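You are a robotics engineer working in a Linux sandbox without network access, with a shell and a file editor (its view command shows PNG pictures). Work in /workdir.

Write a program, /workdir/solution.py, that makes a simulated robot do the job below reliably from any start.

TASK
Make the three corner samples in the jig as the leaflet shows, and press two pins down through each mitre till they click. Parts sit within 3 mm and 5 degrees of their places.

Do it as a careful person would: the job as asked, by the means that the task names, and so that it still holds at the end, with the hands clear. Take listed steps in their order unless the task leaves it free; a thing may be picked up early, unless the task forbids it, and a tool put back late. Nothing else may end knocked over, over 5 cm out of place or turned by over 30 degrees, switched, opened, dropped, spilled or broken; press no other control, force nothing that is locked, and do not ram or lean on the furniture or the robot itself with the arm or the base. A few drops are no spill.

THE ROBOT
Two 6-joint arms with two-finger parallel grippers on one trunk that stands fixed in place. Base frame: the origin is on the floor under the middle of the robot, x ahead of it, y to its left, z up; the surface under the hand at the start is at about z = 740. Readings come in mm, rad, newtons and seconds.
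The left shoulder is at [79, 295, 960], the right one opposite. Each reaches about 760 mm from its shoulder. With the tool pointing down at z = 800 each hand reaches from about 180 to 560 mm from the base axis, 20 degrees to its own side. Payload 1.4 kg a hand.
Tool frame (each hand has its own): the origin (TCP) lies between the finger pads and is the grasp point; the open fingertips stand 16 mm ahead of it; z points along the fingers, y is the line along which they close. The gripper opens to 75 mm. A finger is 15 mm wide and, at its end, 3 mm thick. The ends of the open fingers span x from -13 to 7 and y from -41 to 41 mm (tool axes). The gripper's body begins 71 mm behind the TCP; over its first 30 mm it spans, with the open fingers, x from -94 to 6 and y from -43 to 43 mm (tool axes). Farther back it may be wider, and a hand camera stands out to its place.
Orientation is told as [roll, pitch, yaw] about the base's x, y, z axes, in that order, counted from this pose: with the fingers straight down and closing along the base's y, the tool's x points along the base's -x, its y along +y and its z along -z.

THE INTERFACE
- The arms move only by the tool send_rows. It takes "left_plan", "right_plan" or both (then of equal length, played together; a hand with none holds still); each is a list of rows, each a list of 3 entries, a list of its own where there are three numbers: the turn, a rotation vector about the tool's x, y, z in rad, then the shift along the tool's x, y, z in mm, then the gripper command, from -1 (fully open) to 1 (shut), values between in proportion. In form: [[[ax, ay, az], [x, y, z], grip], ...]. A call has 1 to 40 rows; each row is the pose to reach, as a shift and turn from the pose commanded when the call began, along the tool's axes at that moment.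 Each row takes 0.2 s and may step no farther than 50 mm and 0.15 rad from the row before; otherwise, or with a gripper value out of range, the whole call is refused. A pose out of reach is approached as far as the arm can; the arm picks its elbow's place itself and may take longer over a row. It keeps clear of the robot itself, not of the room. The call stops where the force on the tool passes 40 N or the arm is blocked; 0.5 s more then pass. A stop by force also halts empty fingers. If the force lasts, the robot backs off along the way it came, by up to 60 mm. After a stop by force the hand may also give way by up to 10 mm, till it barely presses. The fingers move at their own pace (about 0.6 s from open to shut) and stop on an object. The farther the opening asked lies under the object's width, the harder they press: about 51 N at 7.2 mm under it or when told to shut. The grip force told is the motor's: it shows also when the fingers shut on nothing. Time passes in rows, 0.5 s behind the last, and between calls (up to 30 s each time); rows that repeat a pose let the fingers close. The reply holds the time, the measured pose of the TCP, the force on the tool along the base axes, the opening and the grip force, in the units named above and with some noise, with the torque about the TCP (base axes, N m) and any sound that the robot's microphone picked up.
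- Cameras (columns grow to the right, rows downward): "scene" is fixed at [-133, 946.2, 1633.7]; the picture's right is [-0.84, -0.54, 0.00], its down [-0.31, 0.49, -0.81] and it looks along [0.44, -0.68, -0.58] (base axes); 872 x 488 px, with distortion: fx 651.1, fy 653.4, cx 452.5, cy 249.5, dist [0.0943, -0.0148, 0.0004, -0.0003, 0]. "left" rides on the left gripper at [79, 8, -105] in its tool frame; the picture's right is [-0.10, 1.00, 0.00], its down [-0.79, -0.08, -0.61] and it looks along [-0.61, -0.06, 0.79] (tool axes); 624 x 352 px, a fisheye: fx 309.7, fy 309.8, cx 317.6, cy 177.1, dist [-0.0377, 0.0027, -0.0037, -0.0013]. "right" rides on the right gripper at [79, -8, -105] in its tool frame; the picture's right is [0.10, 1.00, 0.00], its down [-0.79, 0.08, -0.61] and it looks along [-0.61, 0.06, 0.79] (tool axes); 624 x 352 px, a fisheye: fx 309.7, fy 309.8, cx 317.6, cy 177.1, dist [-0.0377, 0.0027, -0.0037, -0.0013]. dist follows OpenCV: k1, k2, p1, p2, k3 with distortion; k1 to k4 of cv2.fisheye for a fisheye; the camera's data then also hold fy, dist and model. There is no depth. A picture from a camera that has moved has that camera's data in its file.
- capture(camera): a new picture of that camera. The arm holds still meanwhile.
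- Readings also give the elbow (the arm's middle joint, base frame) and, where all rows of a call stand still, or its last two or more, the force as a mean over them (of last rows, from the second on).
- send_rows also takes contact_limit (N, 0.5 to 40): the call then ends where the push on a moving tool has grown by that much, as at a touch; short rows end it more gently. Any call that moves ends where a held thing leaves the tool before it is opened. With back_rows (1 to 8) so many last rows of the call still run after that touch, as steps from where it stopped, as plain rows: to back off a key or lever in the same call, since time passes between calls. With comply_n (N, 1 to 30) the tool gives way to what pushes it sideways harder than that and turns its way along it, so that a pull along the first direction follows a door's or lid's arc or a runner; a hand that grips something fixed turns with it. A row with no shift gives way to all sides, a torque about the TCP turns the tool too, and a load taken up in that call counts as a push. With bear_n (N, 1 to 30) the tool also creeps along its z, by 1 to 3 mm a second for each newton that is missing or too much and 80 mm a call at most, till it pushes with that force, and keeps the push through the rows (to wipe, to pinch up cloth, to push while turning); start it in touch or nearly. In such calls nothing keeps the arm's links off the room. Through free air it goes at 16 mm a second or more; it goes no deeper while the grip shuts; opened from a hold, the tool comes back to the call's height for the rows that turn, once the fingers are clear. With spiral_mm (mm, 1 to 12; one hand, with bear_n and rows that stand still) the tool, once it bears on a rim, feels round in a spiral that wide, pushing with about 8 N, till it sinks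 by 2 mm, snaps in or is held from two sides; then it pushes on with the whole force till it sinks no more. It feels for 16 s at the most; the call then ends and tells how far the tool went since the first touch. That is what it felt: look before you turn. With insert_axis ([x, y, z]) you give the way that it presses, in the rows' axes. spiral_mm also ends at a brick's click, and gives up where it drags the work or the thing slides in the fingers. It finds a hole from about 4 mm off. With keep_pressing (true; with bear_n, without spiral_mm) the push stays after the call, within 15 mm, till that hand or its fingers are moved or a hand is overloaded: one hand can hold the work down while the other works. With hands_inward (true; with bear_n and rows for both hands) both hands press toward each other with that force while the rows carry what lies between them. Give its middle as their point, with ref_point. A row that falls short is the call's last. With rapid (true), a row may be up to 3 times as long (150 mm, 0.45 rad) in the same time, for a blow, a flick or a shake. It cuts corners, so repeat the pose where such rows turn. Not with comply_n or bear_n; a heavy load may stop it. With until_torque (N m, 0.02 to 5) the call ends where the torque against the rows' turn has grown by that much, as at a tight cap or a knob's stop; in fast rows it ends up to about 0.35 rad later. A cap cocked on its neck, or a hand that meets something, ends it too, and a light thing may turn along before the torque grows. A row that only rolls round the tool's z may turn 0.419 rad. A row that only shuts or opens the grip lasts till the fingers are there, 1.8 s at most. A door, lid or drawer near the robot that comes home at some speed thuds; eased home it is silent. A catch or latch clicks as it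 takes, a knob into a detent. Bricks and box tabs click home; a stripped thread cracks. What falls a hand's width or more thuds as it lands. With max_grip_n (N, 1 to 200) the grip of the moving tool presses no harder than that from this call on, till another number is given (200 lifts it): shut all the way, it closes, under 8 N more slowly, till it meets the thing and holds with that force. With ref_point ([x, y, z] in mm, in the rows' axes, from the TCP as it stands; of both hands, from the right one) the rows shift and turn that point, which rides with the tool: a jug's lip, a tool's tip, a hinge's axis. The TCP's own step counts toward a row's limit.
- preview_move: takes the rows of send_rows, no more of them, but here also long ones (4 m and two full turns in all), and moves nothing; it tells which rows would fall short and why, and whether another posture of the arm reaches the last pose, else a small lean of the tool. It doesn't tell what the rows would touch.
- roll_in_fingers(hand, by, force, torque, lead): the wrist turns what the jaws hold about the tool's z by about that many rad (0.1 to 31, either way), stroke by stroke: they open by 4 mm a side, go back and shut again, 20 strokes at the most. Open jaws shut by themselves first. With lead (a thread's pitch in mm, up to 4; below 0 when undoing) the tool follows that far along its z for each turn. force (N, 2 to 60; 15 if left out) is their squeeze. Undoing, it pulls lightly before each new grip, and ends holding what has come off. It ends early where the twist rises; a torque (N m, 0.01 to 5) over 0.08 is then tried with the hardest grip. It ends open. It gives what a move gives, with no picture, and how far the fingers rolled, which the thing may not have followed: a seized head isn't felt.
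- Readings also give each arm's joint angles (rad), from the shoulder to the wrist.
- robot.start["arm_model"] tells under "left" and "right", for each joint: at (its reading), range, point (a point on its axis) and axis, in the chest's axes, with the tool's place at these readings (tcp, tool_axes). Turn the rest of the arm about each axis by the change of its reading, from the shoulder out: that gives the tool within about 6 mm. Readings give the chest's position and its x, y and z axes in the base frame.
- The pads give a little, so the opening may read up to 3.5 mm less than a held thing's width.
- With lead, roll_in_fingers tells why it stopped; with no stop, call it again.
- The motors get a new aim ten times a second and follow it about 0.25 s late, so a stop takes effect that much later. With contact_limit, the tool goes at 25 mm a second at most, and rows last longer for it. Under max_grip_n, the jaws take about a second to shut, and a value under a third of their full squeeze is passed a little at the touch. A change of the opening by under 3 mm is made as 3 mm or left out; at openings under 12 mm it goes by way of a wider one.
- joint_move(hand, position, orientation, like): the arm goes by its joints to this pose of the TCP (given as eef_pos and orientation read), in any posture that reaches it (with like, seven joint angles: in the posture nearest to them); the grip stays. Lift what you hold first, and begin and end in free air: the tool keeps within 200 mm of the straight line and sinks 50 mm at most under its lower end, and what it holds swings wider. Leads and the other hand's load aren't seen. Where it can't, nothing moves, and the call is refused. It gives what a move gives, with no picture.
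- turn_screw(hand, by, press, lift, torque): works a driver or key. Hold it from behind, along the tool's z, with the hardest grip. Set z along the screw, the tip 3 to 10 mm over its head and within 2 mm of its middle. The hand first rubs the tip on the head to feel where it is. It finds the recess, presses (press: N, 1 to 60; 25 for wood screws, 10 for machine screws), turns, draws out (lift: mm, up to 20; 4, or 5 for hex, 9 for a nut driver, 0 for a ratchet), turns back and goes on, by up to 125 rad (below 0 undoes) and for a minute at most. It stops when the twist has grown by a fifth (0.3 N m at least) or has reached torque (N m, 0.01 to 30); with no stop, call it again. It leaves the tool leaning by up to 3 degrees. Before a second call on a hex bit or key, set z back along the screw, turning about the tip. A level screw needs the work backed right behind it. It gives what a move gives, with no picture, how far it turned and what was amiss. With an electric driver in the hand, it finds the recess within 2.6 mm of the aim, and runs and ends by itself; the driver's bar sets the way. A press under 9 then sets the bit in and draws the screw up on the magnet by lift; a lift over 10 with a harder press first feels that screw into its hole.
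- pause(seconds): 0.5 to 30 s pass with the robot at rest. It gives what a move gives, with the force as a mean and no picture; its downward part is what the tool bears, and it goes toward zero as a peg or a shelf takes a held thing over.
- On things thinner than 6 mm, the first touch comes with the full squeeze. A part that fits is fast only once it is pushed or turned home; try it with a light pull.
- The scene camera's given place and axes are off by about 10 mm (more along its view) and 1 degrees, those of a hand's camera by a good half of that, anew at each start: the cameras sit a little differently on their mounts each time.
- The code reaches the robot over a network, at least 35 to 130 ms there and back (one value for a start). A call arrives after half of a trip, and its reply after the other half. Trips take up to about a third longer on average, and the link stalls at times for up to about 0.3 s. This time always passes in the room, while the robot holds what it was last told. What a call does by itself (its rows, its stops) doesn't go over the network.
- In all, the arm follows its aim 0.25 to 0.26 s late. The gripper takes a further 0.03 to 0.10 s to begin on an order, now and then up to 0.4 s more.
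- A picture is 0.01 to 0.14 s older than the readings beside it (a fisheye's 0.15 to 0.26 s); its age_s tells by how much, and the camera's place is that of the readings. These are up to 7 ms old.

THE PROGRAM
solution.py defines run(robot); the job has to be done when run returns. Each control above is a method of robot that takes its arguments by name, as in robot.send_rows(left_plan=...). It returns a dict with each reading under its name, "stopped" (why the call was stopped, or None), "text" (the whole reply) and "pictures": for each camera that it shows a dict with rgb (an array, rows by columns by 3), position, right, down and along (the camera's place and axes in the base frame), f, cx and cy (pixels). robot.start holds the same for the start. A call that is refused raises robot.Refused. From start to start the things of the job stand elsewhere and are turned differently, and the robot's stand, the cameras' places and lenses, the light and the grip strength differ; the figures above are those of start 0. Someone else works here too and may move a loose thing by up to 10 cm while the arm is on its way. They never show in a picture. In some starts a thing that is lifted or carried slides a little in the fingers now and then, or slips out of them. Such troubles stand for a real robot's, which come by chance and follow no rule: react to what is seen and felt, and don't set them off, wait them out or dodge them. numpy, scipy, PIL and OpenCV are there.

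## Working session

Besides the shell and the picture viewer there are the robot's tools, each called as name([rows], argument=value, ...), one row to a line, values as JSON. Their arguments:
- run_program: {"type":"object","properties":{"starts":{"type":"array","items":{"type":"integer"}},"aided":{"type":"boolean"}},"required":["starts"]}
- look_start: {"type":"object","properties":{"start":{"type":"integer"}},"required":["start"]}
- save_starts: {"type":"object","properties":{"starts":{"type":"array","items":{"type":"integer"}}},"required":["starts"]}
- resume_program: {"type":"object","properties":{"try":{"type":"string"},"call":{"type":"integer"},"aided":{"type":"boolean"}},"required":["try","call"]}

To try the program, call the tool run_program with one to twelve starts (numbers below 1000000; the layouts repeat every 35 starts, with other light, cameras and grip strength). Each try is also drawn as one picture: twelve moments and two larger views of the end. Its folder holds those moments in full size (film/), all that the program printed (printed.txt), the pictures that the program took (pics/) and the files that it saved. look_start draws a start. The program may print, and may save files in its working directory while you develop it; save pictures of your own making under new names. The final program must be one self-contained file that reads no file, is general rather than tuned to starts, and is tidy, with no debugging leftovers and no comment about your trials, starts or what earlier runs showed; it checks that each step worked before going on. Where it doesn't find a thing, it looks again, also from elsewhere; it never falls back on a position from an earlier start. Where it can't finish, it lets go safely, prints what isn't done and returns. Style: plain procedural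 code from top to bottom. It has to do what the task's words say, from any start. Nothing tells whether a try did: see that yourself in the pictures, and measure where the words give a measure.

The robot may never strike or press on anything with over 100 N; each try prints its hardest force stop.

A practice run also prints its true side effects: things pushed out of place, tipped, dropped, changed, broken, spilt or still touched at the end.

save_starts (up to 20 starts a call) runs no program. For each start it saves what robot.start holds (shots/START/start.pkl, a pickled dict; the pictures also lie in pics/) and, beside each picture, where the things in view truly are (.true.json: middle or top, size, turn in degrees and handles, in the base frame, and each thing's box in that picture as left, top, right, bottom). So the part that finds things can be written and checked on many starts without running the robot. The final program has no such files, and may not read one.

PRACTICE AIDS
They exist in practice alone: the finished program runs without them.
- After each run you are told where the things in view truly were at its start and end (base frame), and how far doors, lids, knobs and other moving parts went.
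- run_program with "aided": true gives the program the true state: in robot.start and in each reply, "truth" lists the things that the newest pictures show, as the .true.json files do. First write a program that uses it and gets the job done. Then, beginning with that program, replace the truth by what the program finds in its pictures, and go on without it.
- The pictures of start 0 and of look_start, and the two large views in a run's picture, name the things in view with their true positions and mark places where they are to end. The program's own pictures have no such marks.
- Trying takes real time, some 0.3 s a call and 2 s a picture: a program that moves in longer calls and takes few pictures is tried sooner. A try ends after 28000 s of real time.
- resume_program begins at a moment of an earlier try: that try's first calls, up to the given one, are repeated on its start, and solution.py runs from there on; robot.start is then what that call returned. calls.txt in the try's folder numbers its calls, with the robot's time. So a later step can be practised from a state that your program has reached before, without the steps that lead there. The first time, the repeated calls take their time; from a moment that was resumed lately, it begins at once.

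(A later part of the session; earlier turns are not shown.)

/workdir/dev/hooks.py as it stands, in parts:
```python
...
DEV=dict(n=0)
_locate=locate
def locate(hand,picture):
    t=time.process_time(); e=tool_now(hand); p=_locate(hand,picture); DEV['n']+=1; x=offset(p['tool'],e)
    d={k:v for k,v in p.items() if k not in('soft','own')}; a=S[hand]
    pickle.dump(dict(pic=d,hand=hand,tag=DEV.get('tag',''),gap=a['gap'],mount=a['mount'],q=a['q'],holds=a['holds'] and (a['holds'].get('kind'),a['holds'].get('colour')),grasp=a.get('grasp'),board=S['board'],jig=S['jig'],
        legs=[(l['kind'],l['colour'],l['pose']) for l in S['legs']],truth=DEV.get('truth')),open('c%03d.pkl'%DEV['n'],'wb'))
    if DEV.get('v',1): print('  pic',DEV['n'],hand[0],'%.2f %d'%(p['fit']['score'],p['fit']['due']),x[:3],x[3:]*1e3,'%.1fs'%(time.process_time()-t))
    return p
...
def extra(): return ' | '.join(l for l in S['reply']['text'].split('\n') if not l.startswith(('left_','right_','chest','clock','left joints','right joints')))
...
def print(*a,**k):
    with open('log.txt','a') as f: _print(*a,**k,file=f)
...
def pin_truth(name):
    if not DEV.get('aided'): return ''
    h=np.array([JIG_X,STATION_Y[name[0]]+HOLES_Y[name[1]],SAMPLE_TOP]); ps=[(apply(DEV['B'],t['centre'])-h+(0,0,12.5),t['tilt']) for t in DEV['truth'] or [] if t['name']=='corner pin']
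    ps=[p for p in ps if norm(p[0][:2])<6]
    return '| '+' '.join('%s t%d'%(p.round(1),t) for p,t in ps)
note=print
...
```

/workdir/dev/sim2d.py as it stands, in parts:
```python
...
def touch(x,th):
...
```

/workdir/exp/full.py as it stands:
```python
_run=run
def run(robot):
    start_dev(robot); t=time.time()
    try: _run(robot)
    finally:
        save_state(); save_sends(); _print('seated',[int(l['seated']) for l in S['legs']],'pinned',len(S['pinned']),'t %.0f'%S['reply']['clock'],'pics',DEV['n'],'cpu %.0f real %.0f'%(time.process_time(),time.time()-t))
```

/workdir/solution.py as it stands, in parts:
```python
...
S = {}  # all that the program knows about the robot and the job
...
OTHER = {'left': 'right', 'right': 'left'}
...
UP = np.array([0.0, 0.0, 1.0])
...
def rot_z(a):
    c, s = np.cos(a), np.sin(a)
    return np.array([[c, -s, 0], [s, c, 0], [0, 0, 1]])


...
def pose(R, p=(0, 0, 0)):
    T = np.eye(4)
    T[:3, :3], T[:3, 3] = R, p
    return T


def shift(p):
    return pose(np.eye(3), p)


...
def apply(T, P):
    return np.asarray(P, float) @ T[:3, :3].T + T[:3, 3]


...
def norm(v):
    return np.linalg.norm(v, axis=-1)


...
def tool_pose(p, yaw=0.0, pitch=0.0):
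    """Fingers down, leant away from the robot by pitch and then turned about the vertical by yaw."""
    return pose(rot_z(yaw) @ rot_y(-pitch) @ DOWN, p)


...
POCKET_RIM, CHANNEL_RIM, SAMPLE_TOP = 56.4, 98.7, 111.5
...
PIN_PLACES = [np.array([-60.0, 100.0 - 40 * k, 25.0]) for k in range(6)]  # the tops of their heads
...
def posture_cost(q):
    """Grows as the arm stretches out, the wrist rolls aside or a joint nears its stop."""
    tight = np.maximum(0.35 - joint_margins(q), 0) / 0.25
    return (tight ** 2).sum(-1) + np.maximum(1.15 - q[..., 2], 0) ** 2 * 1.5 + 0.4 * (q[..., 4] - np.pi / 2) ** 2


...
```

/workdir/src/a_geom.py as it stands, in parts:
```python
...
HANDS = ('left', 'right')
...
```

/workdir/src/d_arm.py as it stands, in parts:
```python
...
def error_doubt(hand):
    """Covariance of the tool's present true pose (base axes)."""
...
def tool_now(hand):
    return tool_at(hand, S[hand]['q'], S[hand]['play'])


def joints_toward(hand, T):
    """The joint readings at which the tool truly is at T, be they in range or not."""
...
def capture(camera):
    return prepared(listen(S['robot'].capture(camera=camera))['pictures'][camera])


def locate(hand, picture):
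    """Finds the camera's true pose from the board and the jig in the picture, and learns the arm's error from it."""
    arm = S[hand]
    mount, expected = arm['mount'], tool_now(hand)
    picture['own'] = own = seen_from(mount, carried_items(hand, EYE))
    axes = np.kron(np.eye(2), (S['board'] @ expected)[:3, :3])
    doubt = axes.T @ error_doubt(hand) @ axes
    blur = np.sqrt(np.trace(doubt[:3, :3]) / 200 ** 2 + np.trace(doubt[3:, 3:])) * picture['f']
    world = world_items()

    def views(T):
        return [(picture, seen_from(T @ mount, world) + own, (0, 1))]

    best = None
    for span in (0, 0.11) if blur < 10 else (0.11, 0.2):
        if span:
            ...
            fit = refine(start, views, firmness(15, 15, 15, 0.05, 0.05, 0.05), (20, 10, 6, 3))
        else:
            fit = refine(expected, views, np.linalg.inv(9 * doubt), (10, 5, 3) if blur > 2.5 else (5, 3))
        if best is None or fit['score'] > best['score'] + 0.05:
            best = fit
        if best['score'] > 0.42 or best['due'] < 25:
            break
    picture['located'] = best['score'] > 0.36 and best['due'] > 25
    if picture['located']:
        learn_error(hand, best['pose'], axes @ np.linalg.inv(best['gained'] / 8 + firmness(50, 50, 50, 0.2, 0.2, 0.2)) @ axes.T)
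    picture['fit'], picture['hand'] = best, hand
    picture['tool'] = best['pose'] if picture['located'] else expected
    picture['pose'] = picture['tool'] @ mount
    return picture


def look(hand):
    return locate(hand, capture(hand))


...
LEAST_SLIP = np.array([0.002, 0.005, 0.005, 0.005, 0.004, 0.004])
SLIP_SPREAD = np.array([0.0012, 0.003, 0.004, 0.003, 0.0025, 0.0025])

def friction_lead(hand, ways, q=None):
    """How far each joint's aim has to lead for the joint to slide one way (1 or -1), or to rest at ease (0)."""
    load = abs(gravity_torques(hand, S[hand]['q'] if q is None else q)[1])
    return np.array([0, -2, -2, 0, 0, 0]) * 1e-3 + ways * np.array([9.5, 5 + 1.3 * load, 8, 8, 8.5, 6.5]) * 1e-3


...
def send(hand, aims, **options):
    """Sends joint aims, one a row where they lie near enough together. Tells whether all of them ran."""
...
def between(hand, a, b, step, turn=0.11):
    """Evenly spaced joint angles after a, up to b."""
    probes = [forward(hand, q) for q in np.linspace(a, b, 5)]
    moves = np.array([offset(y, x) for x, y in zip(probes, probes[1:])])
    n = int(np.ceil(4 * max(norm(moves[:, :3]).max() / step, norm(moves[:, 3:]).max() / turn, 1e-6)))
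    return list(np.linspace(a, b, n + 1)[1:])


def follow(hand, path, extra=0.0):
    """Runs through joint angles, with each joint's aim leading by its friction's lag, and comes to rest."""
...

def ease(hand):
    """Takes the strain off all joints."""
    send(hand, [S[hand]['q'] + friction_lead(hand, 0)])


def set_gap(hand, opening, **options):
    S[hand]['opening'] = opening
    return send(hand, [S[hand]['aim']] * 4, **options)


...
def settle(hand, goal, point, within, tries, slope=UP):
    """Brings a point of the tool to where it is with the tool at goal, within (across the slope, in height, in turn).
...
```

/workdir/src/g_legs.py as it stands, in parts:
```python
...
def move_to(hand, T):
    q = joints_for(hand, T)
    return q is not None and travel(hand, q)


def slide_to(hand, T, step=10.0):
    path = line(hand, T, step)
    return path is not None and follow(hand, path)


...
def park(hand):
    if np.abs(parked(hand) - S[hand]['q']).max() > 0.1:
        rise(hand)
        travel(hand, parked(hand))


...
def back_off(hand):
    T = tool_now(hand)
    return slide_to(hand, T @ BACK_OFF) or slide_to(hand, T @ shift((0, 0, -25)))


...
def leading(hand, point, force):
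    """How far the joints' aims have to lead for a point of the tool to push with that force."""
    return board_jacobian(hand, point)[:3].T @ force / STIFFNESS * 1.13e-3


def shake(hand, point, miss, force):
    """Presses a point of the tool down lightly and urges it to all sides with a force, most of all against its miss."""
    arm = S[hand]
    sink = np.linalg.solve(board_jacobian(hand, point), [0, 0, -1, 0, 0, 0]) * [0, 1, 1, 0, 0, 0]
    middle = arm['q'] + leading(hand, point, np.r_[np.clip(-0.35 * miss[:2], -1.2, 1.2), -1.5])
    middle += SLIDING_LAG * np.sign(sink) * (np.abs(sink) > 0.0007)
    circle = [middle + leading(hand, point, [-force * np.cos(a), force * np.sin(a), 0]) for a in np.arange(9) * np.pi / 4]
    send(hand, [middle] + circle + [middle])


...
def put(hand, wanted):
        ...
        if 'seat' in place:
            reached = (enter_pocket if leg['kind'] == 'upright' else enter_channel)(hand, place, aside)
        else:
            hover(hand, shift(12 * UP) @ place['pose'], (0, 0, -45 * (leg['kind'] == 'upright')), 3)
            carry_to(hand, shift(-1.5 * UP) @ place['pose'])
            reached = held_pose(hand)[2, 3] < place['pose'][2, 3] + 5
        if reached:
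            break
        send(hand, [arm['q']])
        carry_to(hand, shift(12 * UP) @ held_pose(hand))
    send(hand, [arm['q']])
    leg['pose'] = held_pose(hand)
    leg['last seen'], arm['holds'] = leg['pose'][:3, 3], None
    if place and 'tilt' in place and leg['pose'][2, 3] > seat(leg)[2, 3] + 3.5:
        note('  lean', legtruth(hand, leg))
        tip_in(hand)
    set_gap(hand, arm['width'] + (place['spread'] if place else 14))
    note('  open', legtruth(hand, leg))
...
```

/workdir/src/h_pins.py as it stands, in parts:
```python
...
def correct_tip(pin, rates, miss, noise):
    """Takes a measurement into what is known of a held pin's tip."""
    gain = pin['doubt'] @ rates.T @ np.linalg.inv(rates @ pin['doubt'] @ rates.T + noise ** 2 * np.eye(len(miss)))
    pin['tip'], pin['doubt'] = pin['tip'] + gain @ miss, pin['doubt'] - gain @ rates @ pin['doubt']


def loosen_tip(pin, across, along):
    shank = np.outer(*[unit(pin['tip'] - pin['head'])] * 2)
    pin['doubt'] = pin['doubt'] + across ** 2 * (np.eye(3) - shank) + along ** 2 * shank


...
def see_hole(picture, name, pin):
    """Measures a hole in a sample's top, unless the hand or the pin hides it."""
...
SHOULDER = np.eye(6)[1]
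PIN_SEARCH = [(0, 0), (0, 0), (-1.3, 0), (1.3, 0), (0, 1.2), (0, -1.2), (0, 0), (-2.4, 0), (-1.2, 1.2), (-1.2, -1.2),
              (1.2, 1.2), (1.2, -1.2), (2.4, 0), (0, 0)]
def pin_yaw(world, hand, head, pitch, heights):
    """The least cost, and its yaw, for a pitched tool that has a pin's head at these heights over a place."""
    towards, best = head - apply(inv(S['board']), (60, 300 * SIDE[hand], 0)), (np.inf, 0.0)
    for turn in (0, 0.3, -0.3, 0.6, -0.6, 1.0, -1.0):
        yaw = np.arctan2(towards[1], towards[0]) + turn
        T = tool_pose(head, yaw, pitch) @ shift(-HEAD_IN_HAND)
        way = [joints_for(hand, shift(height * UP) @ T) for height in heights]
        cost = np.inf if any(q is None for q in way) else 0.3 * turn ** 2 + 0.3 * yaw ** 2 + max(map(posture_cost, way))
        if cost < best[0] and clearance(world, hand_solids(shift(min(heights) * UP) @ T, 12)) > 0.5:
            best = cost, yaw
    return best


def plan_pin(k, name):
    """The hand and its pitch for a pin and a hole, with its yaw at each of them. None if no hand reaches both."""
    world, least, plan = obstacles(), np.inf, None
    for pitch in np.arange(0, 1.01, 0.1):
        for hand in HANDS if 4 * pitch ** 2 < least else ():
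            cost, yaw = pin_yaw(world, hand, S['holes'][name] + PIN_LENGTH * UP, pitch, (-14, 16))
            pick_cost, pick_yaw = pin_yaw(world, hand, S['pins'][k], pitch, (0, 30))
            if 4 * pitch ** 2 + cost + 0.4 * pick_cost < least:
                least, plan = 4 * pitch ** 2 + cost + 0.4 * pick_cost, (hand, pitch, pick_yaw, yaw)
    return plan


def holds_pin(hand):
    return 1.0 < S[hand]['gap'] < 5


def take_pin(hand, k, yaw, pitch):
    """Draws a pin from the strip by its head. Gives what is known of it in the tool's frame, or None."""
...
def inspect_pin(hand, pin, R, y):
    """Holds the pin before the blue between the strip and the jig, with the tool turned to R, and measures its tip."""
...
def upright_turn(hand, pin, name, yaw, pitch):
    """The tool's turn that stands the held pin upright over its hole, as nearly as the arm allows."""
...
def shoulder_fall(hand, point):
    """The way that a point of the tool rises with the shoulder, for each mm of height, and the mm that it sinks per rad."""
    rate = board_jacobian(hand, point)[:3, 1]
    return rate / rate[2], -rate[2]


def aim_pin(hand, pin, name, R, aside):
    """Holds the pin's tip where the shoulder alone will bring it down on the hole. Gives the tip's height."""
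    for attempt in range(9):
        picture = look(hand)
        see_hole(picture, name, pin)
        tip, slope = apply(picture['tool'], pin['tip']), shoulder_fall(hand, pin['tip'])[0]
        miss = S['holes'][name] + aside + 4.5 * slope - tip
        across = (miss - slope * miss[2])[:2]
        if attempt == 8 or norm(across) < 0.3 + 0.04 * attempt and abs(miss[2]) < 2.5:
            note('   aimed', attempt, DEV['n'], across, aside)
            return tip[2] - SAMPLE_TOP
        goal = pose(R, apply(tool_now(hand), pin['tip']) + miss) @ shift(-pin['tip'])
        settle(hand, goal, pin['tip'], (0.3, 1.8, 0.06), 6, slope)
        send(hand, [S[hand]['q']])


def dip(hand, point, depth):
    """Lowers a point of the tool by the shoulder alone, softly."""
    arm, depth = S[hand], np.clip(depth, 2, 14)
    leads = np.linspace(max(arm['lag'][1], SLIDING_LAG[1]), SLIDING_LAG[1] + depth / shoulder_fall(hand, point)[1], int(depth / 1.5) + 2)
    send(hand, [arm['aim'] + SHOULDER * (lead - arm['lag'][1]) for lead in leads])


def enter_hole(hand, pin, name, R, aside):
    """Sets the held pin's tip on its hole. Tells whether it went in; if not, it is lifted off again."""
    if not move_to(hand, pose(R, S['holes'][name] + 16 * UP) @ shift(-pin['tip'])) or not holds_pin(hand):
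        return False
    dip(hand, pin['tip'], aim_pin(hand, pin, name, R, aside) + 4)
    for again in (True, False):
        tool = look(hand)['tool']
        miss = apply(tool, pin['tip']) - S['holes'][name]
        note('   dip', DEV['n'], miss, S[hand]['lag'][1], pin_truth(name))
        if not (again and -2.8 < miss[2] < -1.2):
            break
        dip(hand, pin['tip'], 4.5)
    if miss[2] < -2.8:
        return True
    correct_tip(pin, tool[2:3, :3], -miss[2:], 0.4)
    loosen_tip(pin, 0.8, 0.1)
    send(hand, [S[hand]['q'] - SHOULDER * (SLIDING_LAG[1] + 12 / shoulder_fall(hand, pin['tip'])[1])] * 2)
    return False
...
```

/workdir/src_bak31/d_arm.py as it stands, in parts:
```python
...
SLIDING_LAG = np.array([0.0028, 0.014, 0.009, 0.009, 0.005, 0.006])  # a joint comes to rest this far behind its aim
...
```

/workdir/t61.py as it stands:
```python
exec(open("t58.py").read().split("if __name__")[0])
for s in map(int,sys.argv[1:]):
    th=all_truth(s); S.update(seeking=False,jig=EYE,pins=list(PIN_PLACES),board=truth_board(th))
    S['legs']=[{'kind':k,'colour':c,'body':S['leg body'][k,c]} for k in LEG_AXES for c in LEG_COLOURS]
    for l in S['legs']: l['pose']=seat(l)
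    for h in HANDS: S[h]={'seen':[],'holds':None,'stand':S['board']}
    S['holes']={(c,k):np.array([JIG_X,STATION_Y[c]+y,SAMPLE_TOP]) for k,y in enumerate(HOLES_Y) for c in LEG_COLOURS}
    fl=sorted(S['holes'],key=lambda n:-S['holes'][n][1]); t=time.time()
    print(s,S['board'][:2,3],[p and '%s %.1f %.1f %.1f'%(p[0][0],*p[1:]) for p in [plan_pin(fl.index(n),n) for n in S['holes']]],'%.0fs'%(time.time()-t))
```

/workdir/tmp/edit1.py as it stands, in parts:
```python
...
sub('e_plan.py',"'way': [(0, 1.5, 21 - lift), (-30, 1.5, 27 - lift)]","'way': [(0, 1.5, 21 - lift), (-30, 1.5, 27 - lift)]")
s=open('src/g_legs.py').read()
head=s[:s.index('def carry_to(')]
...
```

```bash
cd /workdir && cat t60.py; grep -l sim2d *.py; sed -n 1,40p t56.py
```

```text
import os; os.environ['OMP_NUM_THREADS']='1'
import sys; sys.path.insert(0,'dev'); from sim2d import *; import time
ST=eval(sys.argv[1]); TH=[6,11,15,19,22,26]; MU=[0.2,0.35,0.6]; N=9
rng=np.random.default_rng(0); E=rng.normal(size=(N,5))
G=np.stack(np.meshgrid(range(len(ST)),MU,np.radians(TH),range(N),indexing='ij'),-1).reshape(-1,4); st,mu,th,e=G.T; st=st.astype(int); e=E[e.astype(int)]
xr,op=np.array([s[:2] for s in ST])[st].T; P=np.array([[complex(*p) for p in s[2:]] for s in ST])[st]
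x=-np.minimum(17*th,xr)+1.0*e[:,0]; z=touch(x,th); r=np.exp(1j*th); gap=17.92+op
h0=x+1j*z+r*(3.5+1.2*e[:,1])*1j; H=np.c_[h0,P+(r*gap/2+1.3*e[:,2]+1.3j*e[:,3])[:,None]]; K=P.shape[1]
def hand(t):
    u=np.clip((t-0.3)/0.35,0,K-1e-6); k=int(u)
    return H[:,k]+(H[:,k+1]-H[:,k])*(u-k)+1j*r*np.maximum(t-0.45-0.35*K,0)*100, th, 17.92+np.minimum(t*100,op)
t=time.time(); a,b,c=sim(x,z,th.copy(),mu,hand,0.85+0.35*K,muf=float(sys.argv[2]))
ok=((b<97.3)&(abs(c)<0.07)).reshape(len(ST),len(MU),len(TH),N).sum(-1)
for s,o in zip(ST,ok): print(s,' | '.join(''.join(map(str,m)) for m in o),o.sum())
bad=~((b<97.3)&(abs(c)<0.07)); print(np.histogram(np.degrees(c[bad]),np.arange(-50,60,10))[0],'%.0fs'%(time.time()-t))
t50.py
t51.py
t60.py
exec(open('/workdir/dev/off.py').read()); import re
colour=sys.argv[1]
def body_of(kind,colour,P):
    order=LEG_AXES[kind]; bu,bv,ub,vb,v2,v3,v4,ur,W,H=P
    profile = ([(0, 0), (ur, 0), (ur, v2), (ub, vb), (bu, H), (0, H - bv)], [(ur, v4), (W, v4), (W, v3), (ur, v2)])
    body = make_body([(np.array([(9 - v, 15 - u, a) for u, v in part for a in (-50, 50 - u)])[:, order], colour) for part in profile], step=2.5)
    back, outer, end = np.moveaxis(body['planes'][:, :, order], -1, 0)
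    if colour == 'red': body['material'][(back > 0.9) | (outer < -0.9)] = MATERIAL['brown']
    body['material'][0, (back[0] < -0.5) & (outer[0] < -0.3)] = MATERIAL[BEADS[colour]]
    body['material'][np.abs(end) > 0.5] = MATERIAL['cut']
    return body
cases=[]
for run in sorted(glob.glob('/workdir/runs/02[24]_*')):
    log=open(run+'/log.txt').read().split('\n'); run=os.path.basename(run); cur=None; B=inv(truth_board(all_truth(int(run[-3:])%35)))
    for l in log:
        m=re.match(r'(upright|lying) (\w+) t',l)
        if m: cur=m.groups()
        m=re.match(r'  (leg|rests|sits) (\d+) ',l)
        if not m or cur[1]!=colour: continue
        p=load(run,[int(m[2])])[0]; T=[x[2] for x in p['d']['legs'] if x[:2]==cur][0]
        if T is None or not p['located']: continue
        if m[1]=='sits': T=seat({'kind':cur[0],'colour':colour})
        ts=[t for t in p['d']['truth'] if cur[0] in t['name'] and norm(apply(B,t['centre'])-T[:3,3])<4 and t['tilt']<1]
        if not ts: continue
        T=pose(rot_z(np.radians(ts[0]['yaw']+90)),apply(B,ts[0]['centre'])); 
        if m[1]=='sits': T[2,3]-=0.5
        others=[(S['leg body'][k,c],X) for k,c,X in p['d']['legs'] if X is not None and (k,c)!=cur]
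        cases.append((run[-3:]+':'+m[2],p,cur[0],T,others))
def ev(P,show=False):
    bodies={k:body_of(k,colour,P) for k in LEG_AXES}; out=[]
    for name,p,kind,T,others in cases:
        S['legs']=[{'body':b,'pose':X} for b,X in others]
        f=fit_leg({'body':bodies[kind]},T,[p],(3,3,0.3,0.01,0.01,0.08),(5,3)); e=offset(f['pose'],T); out.append([f['score'],*e[:2],np.degrees(e[5])])
        if show and abs(out[-1][3])>1.5: print('   ',name,kind,np.array(out[-1]),(inv(T)@p['pose'])[:3,3].round())
    out=np.array(out); return out[:,0].mean()-0.05*np.sqrt((out[:,3]**2).mean())-0.05*np.sqrt((out[:,1:3]**2).mean()),out[:,0].mean(),np.sqrt((out[:,1:]**2).mean(0))
for bu,bv,H in ((2,2,17.9),(1.4,0.8,17.9),(6,1.6,17.9),(10,2,17.9),(0.3,0.3,17.9),(0.3,0.3,17.2),(0.3,0.3,16.6),(3,1.5,17.6)):
    P=np.array([bu,bv,20.7,min(17.7,H-0.01),15.4,11,8,23.8,29.8,H]); bodies={k:body_of(k,colour,P) for k in LEG_AXES}; groups={}
    for name,p,kind,T,others in cases:
        S['legs']=[{'body':b,'pose':X} for b,X in others]
        f=fit_leg({'body':bodies[kind]},T,[p],(3,3,0.3,0.01,0.01,0.08),(5,3)); e=untwist(inv(T)@f['pose']); eye=(inv(T)@p['pose'])[:3,3]
```

```bash
cd /workdir && cat > tmp/ed.py <<'E'
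import sys; sys.path.insert(0,'/workdir/dev'); from sub import sub
sub('d_arm.py',"np.array([9.5, 5 + 1.3 * load, 8, 8, 8.5, 6.5])","np.array([8, 5.5 + 1.1 * load, 8, 10.3, 11, 7.2])")
sub('d_arm.py',"SLIP_SPREAD = np.array([0.0012, 0.003, 0.004, 0.003, 0.0025, 0.0025])","SLIP_SPREAD = np.array([0.0014, 0.003, 0.004, 0.0035, 0.0022, 0.0023])")
sub('d_arm.py','''def locate(hand, picture):
    """Finds the camera's true pose from the board and the jig in the picture, and learns the arm's error from it."""''','''def locate(hand, picture, strained=False):
    """Finds the camera's true pose from the board and the jig, and learns the error of an unstrained arm from it."""''')
sub('d_arm.py',"    doubt = axes.T @ error_doubt(hand) @ axes\n","    doubt = axes.T @ error_doubt(hand) @ axes + np.diag([2, 2, 2, 0.004, 0.004, 0.004]) ** 2 * strained\n")
sub('d_arm.py',"    if picture['located']:\n        learn","    if picture['located'] and not strained:\n        learn")
sub('d_arm.py','''def look(hand):
    return locate(hand, capture(hand))''','''def look(hand, strained=False):
    return locate(hand, capture(hand), strained)''')
sub('dev/hooks.py',"def locate(hand,picture):\n    t=time.process_time(); e=tool_now(hand); p=_locate(hand,picture)","def locate(hand,picture,strained=False):\n    t=time.process_time(); e=tool_now(hand); p=_locate(hand,picture,strained)")
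sub('g_legs.py',"    middle += SLIDING_LAG * np.sign(sink) * (np.abs(sink) > 0.0007)\n","    middle += friction_lead(hand, np.sign(sink) * (np.abs(sink) > 0.0007))\n")
sub('g_legs.py',"        send(hand, [arm['q']])\n        carry_to","        ease(hand)\n        carry_to")
sub('g_legs.py',"    send(hand, [arm['q']])\n    leg['pose']","    ease(hand)\n    leg['pose']")
s=open('/workdir/src/h_pins.py').read()
i=s.index("def aim_pin(")
s=s[:i]+'''def aim_pin(hand, pin, name, R, aside):
    """Holds the pin's tip where the shoulder alone will bring it down on the hole. Gives the tip's height."""
    for attempt in range(16):
        picture = look(hand)
        see_hole(picture, name, pin)
        tip, slope = apply(picture['tool'], pin['tip']), shoulder_fall(hand, pin['tip'])[0]
        miss = S['holes'][name] + aside + 4.5 * slope - tip
        across = (miss - slope * miss[2])[:2]
        if attempt == 15 or norm(across) < 0.3 + 0.04 * attempt and abs(miss[2]) < 2.5:
            note('   aimed', attempt, DEV['n'], across, aside, pin_truth(name))
            return tip[2] - SAMPLE_TOP
        goal = pose(R, apply(tool_now(hand), pin['tip']) + miss) @ shift(-pin['tip'])
        settle(hand, goal, pin['tip'], (0.3, 1.8, 0.06), 6, slope)
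        ease(hand)


def dip(hand, point, depth):
    """Lowers a point of the tool by the shoulder alone, softly, or raises it."""
    start = S[hand]['q'] + friction_lead(hand, np.sign(depth) * SHOULDER)
    parts = np.linspace(0, depth, int(abs(depth) / 1.5) + 2)
    send(hand, [start + SHOULDER * part / shoulder_fall(hand, point)[1] for part in parts])


def height_of(hand, point):
    """How high a point of the pushing tool is seen over the samples."""
    return apply(look(hand, True)['tool'], point)[2] - SAMPLE_TOP


def set_tip(hand, pin, name, R, aside):
    """Sets the held pin's tip on its hole. Gives the height at which the tip comes to rest."""
    height = aim_pin(hand, pin, name, R, aside)
    for _ in range(3):
        dip(hand, pin['tip'], min(height, 9) + 4 if height > -1 else 4)
        before, height = height, height_of(hand, pin['tip'])
        note('   dip', DEV['n'], apply(DEV['T'], pin['tip']) - S['holes'][name], S[hand]['force'], pin_truth(name))
        if height < -4 or height > before - 0.8:
            break
    return height


def sink_pin(hand, pin, name, R):
    """Leads the pin on through the mitre with a light push, swaying it where it catches. Gives its head's height."""
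    T, height = pose(R, S['holes'][name]) @ shift(-pin['head']), height_of(hand, pin['head'])
    for turn in range(24):
        if height < 13.5 or height > 20.5 and turn > 3:
            break
        circle = [rot_z(2.1 * (turn + part)) @ (min(0.3 + 0.3 * turn, 3), 0, height - 2) for part in (0.5, 1)]
        follow(hand, [joints_toward(hand, shift(place) @ T) for place in circle],
               leading(hand, pin['head'], -(1 if height > 20.5 else 2.5) * UP))
        height = height_of(hand, pin['head'])
        note('   sink', turn, apply(DEV['T'], pin['head']) - S['holes'][name], S[hand]['force'], pin_truth(name))
    return height


def enter_hole(hand, pin, name, R, aside):
    """Brings the held pin halfway down its hole. Tells whether it got there; if not, it is lifted out again."""
    hole = S['holes'][name]
    if not move_to(hand, pose(R, hole + 16 * UP) @ shift(-pin['tip'])) or not holds_pin(hand):
        return False
    if set_tip(hand, pin, name, R, aside) < -1.3 and sink_pin(hand, pin, name, R) < 13.5:
        return True
    tool = look(hand, True)['tool']
    depth = SAMPLE_TOP - apply(tool, pin['tip'])[2]
    if abs(depth) < 1.3:
        correct_tip(pin, tool[2:3, :3], np.array([depth]), 0.4)
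    loosen_tip(pin, 0.8 + 0.3 * max(depth, 0), 0.1 + 0.15 * min(abs(depth), 4))
    ease(hand)
    slide_to(hand, shift((max(depth, 0) + 10) * UP) @ tool_now(hand), 3)
    return False


def push_down(hand, T, point, lowest):
    """Pushes harder and harder with a point of the tool that is at T, till it clicks or is as low as it can get."""
    arm, q, lead = S[hand], joints_toward(hand, T), leading(hand, point, -UP)
    for force in range(4, 33, 4):
        went = send(hand, between(hand, arm['aim'], q + lead * force, 6) + [q + lead * force])
        height = height_of(hand, point)
        note('   push', force, apply(DEV['T'], point) - apply(T, point) * (1, 1, 0) - SAMPLE_TOP * UP, arm['force'], arm['gap'], pin_truth(DEV['hole']), extra())
        if S['clicked'] or height < lowest or not went:
            break
    if went:
        send(hand, between(hand, arm['aim'], joints_toward(hand, shift((height + SAMPLE_TOP - apply(T, point)[2]) * UP) @ T), 20))
    ease(hand)
    return height


def press_pin(hand, name, height, yaw, pitch, aside):
    """Presses a pin that stands so high with the shut fingertips. Gives the height at which they came to rest."""
    spot = np.array([min(0.3 + 16 * pitch, 5.6), 0, 16])
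    T = tool_pose(S['holes'][name] + aside, yaw, pitch) @ shift(-spot)
    slide_to(hand, shift((height + 9) * UP) @ T)
    set_gap(hand, 0.0)
    for _ in range(2):
        look(hand)
        settle(hand, shift((height + 3.5) * UP) @ T, spot, (0.7, 1.5, 0.03), 6)
    return push_down(hand, shift((height - 2) * UP) @ T, spot, 0.6)


def drive_pin(hand, pin, name, R, yaw, pitch):
    """Pushes an entered pin down by its head as far as the fingers let it, and presses it home. Tells whether it clicked."""
    ease(hand)
    T = pose(R, S['holes'][name] + height_of(hand, pin['head']) * UP) @ shift(-pin['head'])
    settle(hand, T, pin['head'], (0.6, 2, 0.05), 4)
    height = push_down(hand, shift(-2 * UP) @ T, pin['head'], 7.5)
    note('   after', DEV['n'], height, pin_truth(name))
    set_gap(hand, 12.0)
    slide_to(hand, shift(8 * UP) @ tool_now(hand))
    for aside in (0, 0, -1.5, 1.5):
        if not S['clicked']:
            pressed = press_pin(hand, name, max(height, 6), yaw, pitch, rot_z(yaw) @ (aside, 0, 0))
            note('   pressed', DEV['n'], S['clicked'], pressed, pin_truth(name))
    slide_to(hand, shift(22 * UP) @ tool_now(hand))
    return S['clicked']


def lay_down_pin(hand, pin, R, y):
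    """Lets go of a pin just over the board."""
    move_to(hand, pose(R, (-20, y, 25)) @ shift(-pin['tip']))
    slide_to(hand, pose(R, (-20, y, 1)) @ shift(-pin['tip']))
    set_gap(hand, 14.0)
    back_off(hand)


def set_pin(k, name):
    """Brings a pin from the strip through a hole. Tells whether it clicked home."""
    plan = plan_pin(k, name)
    note('pin', name, plan and (plan[0], np.round(plan[1:], 2)), 't %.0f' % S['reply']['clock'], DEV.update(hole=name) or '')
    if plan is None:
        return False
    hand, pitch, pick_yaw, yaw = plan
    park(OTHER[hand])
    pin, S['clicked'], taken = take_pin(hand, k, pick_yaw, pitch), False, tool_pose(UP, pick_yaw, pitch)[:3, :3]
    for aside in PIN_SEARCH if pin else ():
        inspect_pin(hand, pin, taken, PIN_PLACES[k][1])
        if not holds_pin(hand):
            note('  PIN LOST', extra())
            return False
        R = upright_turn(hand, pin, name, yaw, pitch)
        if enter_hole(hand, pin, name, R, rot_z(yaw) @ (*aside, 0)):
            return drive_pin(hand, pin, name, R, yaw, pitch)
    if pin:
        lay_down_pin(hand, pin, taken, PIN_PLACES[k][1])
    return False
'''
open('/workdir/src/h_pins.py','w').write(s)
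sub('h_pins.py',"        cost = np.inf if any(q is None for q in way) else 0.3 * turn ** 2 + 0.3 * yaw ** 2 + max(map(posture_cost, way))\n",
"""        if any(q is None for q in way):
            continue
        cost = 0.3 * turn ** 2 + 0.3 * yaw ** 2 + max(posture_cost(q) + 12 * max(1.3 - q[2], 0) ** 2 for q in way)
""")
sub('dev/hooks.py',"DEV['n']+=1; x=offset","DEV['n']+=1; DEV['T']=p['tool']; x=offset")
E
python tmp/ed.py && cat > build.py <<'E'
import sys,glob
# build.py [experiment.py]  -> solution.py
parts=sorted(glob.glob('/workdir/src/*.py')); s=''.join(open(f).read() for f in parts)
if len(sys.argv)>1:
    s="import os\nos.environ['OMP_NUM_THREADS']=os.environ['OPENBLAS_NUM_THREADS']='1'\n"+s+'\n'+open('/workdir/dev/hooks.py').read()+'\n'+open(sys.argv[1]).read()
else:
    s=''.join(l for l in s.splitlines(True) if not l.lstrip().startswith('note('))
open('/workdir/solution.py','w').write(s); compile(s,'solution.py','exec')
E
python build.py && python dev/lint.py x; python build.py exp/full.py && python dev/lint.py; python t61.py 15 2 0 3 12 14 2>&1 | cut -c1-250
```

```text
unused local axes in gravity_torques
unused local centres in gravity_torques
unused local weights in gravity_torques
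unused local axis in prism
unused local profile in prism
unused local most in make_body
unused local rays in find_edges
unused local use in find_edges
unused local slope in find_edges
unused local side in finger_body
unused local gap in hand_items
unused local view in seen_from
unused local seen in align_roughly
unused local mount in views
unused local back in rows_for
unused local grip in rows_for
unused local hand in between
unused local reason in jump
unused local without in obstacles
unused local place in route
unused local thick in leg_grasps
unused local wide in leg_grasps
unused local opening in true_cost
unused local lift in start_places
unused local material in weigh_pixels
unused local colour in read_leg
unused local lifts in read_leg
unused local known in name_legs
unused local others in fit_leg
unused local X in views
unused local force in shake
unused local goal in tip_in
unused local home in check_seat
unused local side in check_seat
unused local stands_out in tip_scores
unused local point in dip
unused local start in dip
unused local T in sink_pin
unused local pressed in drive_pin
unused local colour in station_legs
unused ['run']
15 [380. -32.] ['r 0.2 0.4 0.2', 'l 0.4 -0.6 -0.3', 'l 0.2 -0.4 -0.1', 'r 0.2 0.3 0.1', 'l 0.4 -0.6 -0.4', 'l 0.2 -0.5 -0.1'] 0s
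2 [430. -82.] ['r 0.3 0.2 0.3', 'r 0.5 0.4 0.2', 'l 0.4 -0.4 -0.2', 'r 0.3 0.1 0.3', 'r 0.4 0.3 0.5', 'l 0.4 -0.5 -0.5'] 0s
0 [480.  68.] ['r 0.6 0.4 0.5', 'l 0.5 -0.2 -0.4', 'l 0.4 -0.1 -0.1', 'r 0.6 0.3 0.5', 'l 0.5 -0.3 -0.4', 'l 0.4 -0.1 -0.2'] 1s
3 [ 530. -132.] ['r 0.6 0.3 0.2', 'r 0.7 0.1 0.4', 'l 0.8 -0.4 -0.5', 'r 0.6 0.2 0.1', 'r 0.7 0.3 0.4', 'l 0.8 -0.4 -0.5'] 1s
12 [580. -32.] ['r 0.8 0.4 0.3', 'l 1.0 -0.3 -0.5', 'l 0.8 -0.2 -0.3', 'r 0.8 0.4 0.3', 'l 1.0 -0.4 -0.5', 'l 0.8 -0.2 -0.3'] 1s
14 [580.  68.] ['r 1.0 0.3 0.5', 'l 0.8 -0.4 -0.3', 'l 0.7 -0.3 -0.1', 'r 0.9 0.2 0.4', 'l 0.8 -0.2 -0.3', 'l 0.7 -0.4 -0.1'] 1s
```

```bash
cd /workdir && cat > tmp/ed.py <<'E'
import sys; sys.path.insert(0,'/workdir/dev'); from sub import sub
sub('h_pins.py',"12 * max(1.3 - q[2], 0) ** 2","8 * max(1.25 - q[2], 0) ** 2")
sub('h_pins.py',"""        for hand in HANDS if 4 * pitch ** 2 < least else ():""","""        lean_cost = 4 * pitch ** 2 + 20 * max(pitch - 0.6, 0) ** 2
        for hand in HANDS if lean_cost < least else ():""")
sub('h_pins.py',"""            if 4 * pitch ** 2 + cost + 0.4 * pick_cost < least:
                least, plan = 4 * pitch ** 2 + cost + 0.4 * pick_cost,""","""            if lean_cost + cost + 0.4 * pick_cost < least:
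                least, plan = lean_cost + cost + 0.4 * pick_cost,""")
E
python tmp/ed.py; python build.py exp/full.py; python t61.py 15 2 0 3 12 14 2>&1 | cut -c1-250
cat > t75.py <<'E'
import os; os.environ['OMP_NUM_THREADS']='1'
import sys; sys.path.insert(0,'dev'); from sim2d import *; import time
# plain release from rest on the near edge, various x; fingers open by op then stay
XS=np.arange(-9,0.1,1.0); TH=[14,17,20,24]; MU=[0.3,0.5,0.8,1.0]; OP=[3.7,9,16]
G=np.stack(np.meshgrid(OP,TH,MU,XS,indexing='ij'),-1).reshape(-1,4); op,th,mu,x=G.T; th=np.radians(th)
z=touch(x,th); r=np.exp(1j*th); h0=x+1j*z+r*5j
def hand(t): return h0+1j*r*max(t-0.6,0)*100, th, 17.92+np.minimum(t*120,op)
t=time.time(); a,b,c=sim(x,z,th.copy(),mu,hand,1.1,muf=1.0)
sh=(len(OP),len(TH),len(MU),len(XS)); a,b,c,z=[v.reshape(sh) for v in (a,b,c,z)]
for i,o in enumerate(OP):
    for j,t_ in enumerate(TH):
        print(o,t_,' | '.join(' '.join('  o' if b[i,j,k,l]<97.3 and b[i,j,k,l]>90 and abs(c[i,j,k,l])<0.07 else '  X' if b[i,j,k,l]<90 else '%3d'%np.degrees(c[i,j,k,l]) for l in range(len(XS))) for k in range(len(MU))))
print((z[0,:,0]-96.5).round(1), time.time()-t)
E
python t75.py
```

```text
15 [380. -32.] ['r 0.2 0.4 0.2', 'l 0.3 -0.6 -0.3', 'l 0.1 -0.1 -0.1', 'r 0.1 0.6 0.1', 'r 0.4 0.5 0.4', 'l 0.1 -0.5 -0.1'] 0s
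2 [430. -82.] ['r 0.2 0.2 0.3', 'r 0.4 0.4 0.5', 'l 0.4 -0.4 -0.2', 'r 0.2 0.1 0.3', 'r 0.4 0.3 0.5', 'l 0.4 -0.5 -0.2'] 0s
0 [480.  68.] ['r 0.6 0.4 0.5', 'l 0.5 -0.2 -0.4', 'l 0.4 -0.1 -0.1', 'r 0.6 0.3 0.5', 'l 0.5 -0.3 -0.4', 'l 0.4 -0.1 -0.2'] 1s
3 [ 530. -132.] ['r 0.5 0.3 0.2', 'r 0.6 0.1 0.4', 'l 0.7 -0.4 -0.5', 'r 0.5 0.2 0.1', 'r 0.6 0.3 0.4', 'l 0.7 -0.4 -0.5'] 1s
12 [580. -32.] ['r 0.7 0.1 0.3', 'l 0.9 -0.3 -0.5', 'l 0.7 -0.2 -0.3', 'r 0.7 0.4 0.3', 'l 0.9 -0.4 -0.5', 'l 0.7 -0.2 -0.3'] 1s
14 [580.  68.] ['r 0.9 0.3 0.5', 'l 0.7 -0.1 -0.3', 'l 0.7 -0.3 -0.1', 'r 0.8 0.2 0.4', 'l 0.8 -0.2 -0.3', 'l 0.7 -0.4 -0.1'] 1s
3.7 14  39  39  39  39  39  17  16  17  17  14 |  35  39  35  32  34  17  16  17  17  14 |  -7 -10 -17 -11 -11   o  13  16  17  27 | -21 -21 -21 -18 -12  -9  12  15  17  29
3.7 17  39   o  39  39  39  39  17  17  20  15 |  35   o  37  33  36  21  17  17  20  15 |  -4   o -17 -15   o  16  15  17  20  30 | -20 -21 -21 -16 -13  15  14  17  28  31
3.7 20  39  39  39  39  39  39  21  20  39  17 |  36  35  36  34  32  35  17  20  33  17 |  -5 -18 -15 -12   o  17  17  20  32  34 | -21 -23 -20 -16  -8  17  16  20  32  34
3.7 24  39  39  39  39  39  39  39  39  39  39 |  36  36  34  34  23  31  32  32  36  39 | -17 -11  -8   o  20  20  21  31  36  39 | -25 -20 -16 -11  20  18  20  31  35  39
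9 14  39  39  39  17  15  16  16  17  17  17 |  39  22  17  17  14  13  13  17  17  17 |  -4   o  13  12  10   o   o  16  21  33 | -23 -21 -18 -17 -12   o   o  15  21  32
9 17  39  39  39  39  16  16  17  17  20  17 |  39  36  17  17  15  14  15  17  21  22 | -18 -14 -10   o  10   9   o  17  30  35 | -21 -23 -20 -14 -11   8   o  17  31  35
9 20  39  39  39  39  23  39  21  20  39  39 |   o  39  21  17  17  16  15  20  33  33 |  -9 -18 -16  -6   o  10   o  20  33  38 | -20 -22 -18 -13 -11  10   o  20  33  37
9 24  39  39  39  39  39  39  39  39  39  39 |  33  35  39  20  34  20  32  32  36  39 | -16 -17 -10  -8  14  13  21  31  36  39 | -23 -20 -16 -10   o  13  20  31  36  39
16 14  39  39  39  17  15  16  16  17  17  17 |  16  13  16  16  14  13  13  17  17  17 |   o   o   o   o   o   o   o  16  21  35 | -13 -10 -14   o   o  -9   o  15  21  35
16 17  39  11  39  39  16  16  17  17  20  17 |  16   o  16  14  13  14  15  17  21  22 |   o   o   o   o   o   o   o  17  30  37 | -16 -18 -17 -14  -9 -10   o  17  31  37
16 20  39  39  39  39  23  39  21  20  39  39 |   o  16  14  14  14  16  15  20  33  33 |   o   o   o   o   o   o   o  20  33  39 | -19 -17 -18 -16 -15  -4   o  20  33  39
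16 24  39  39  39  39  39  39  39  39  39  39 |  14  14  13  13  34  20  32  32  36  39 |   o   o   o   o   o   o  21  31  36  39 | -19 -16  -9  -8  -9   o  20  31  36  39
[[13.6 12.8 11.9 11.  10.   9.1  8.   6.9  6.7  7.8]
 [13.3 12.5 11.7 10.9 10.   9.1  8.   6.   6.5  7.6]
 [13.  12.3 11.5 10.8 10.   9.   7.9  5.5  6.2  7.3]
 [12.7 12.  11.4 10.8  9.9  8.8  7.3  5.3  5.8  6.7]] 19.29696822166443
```

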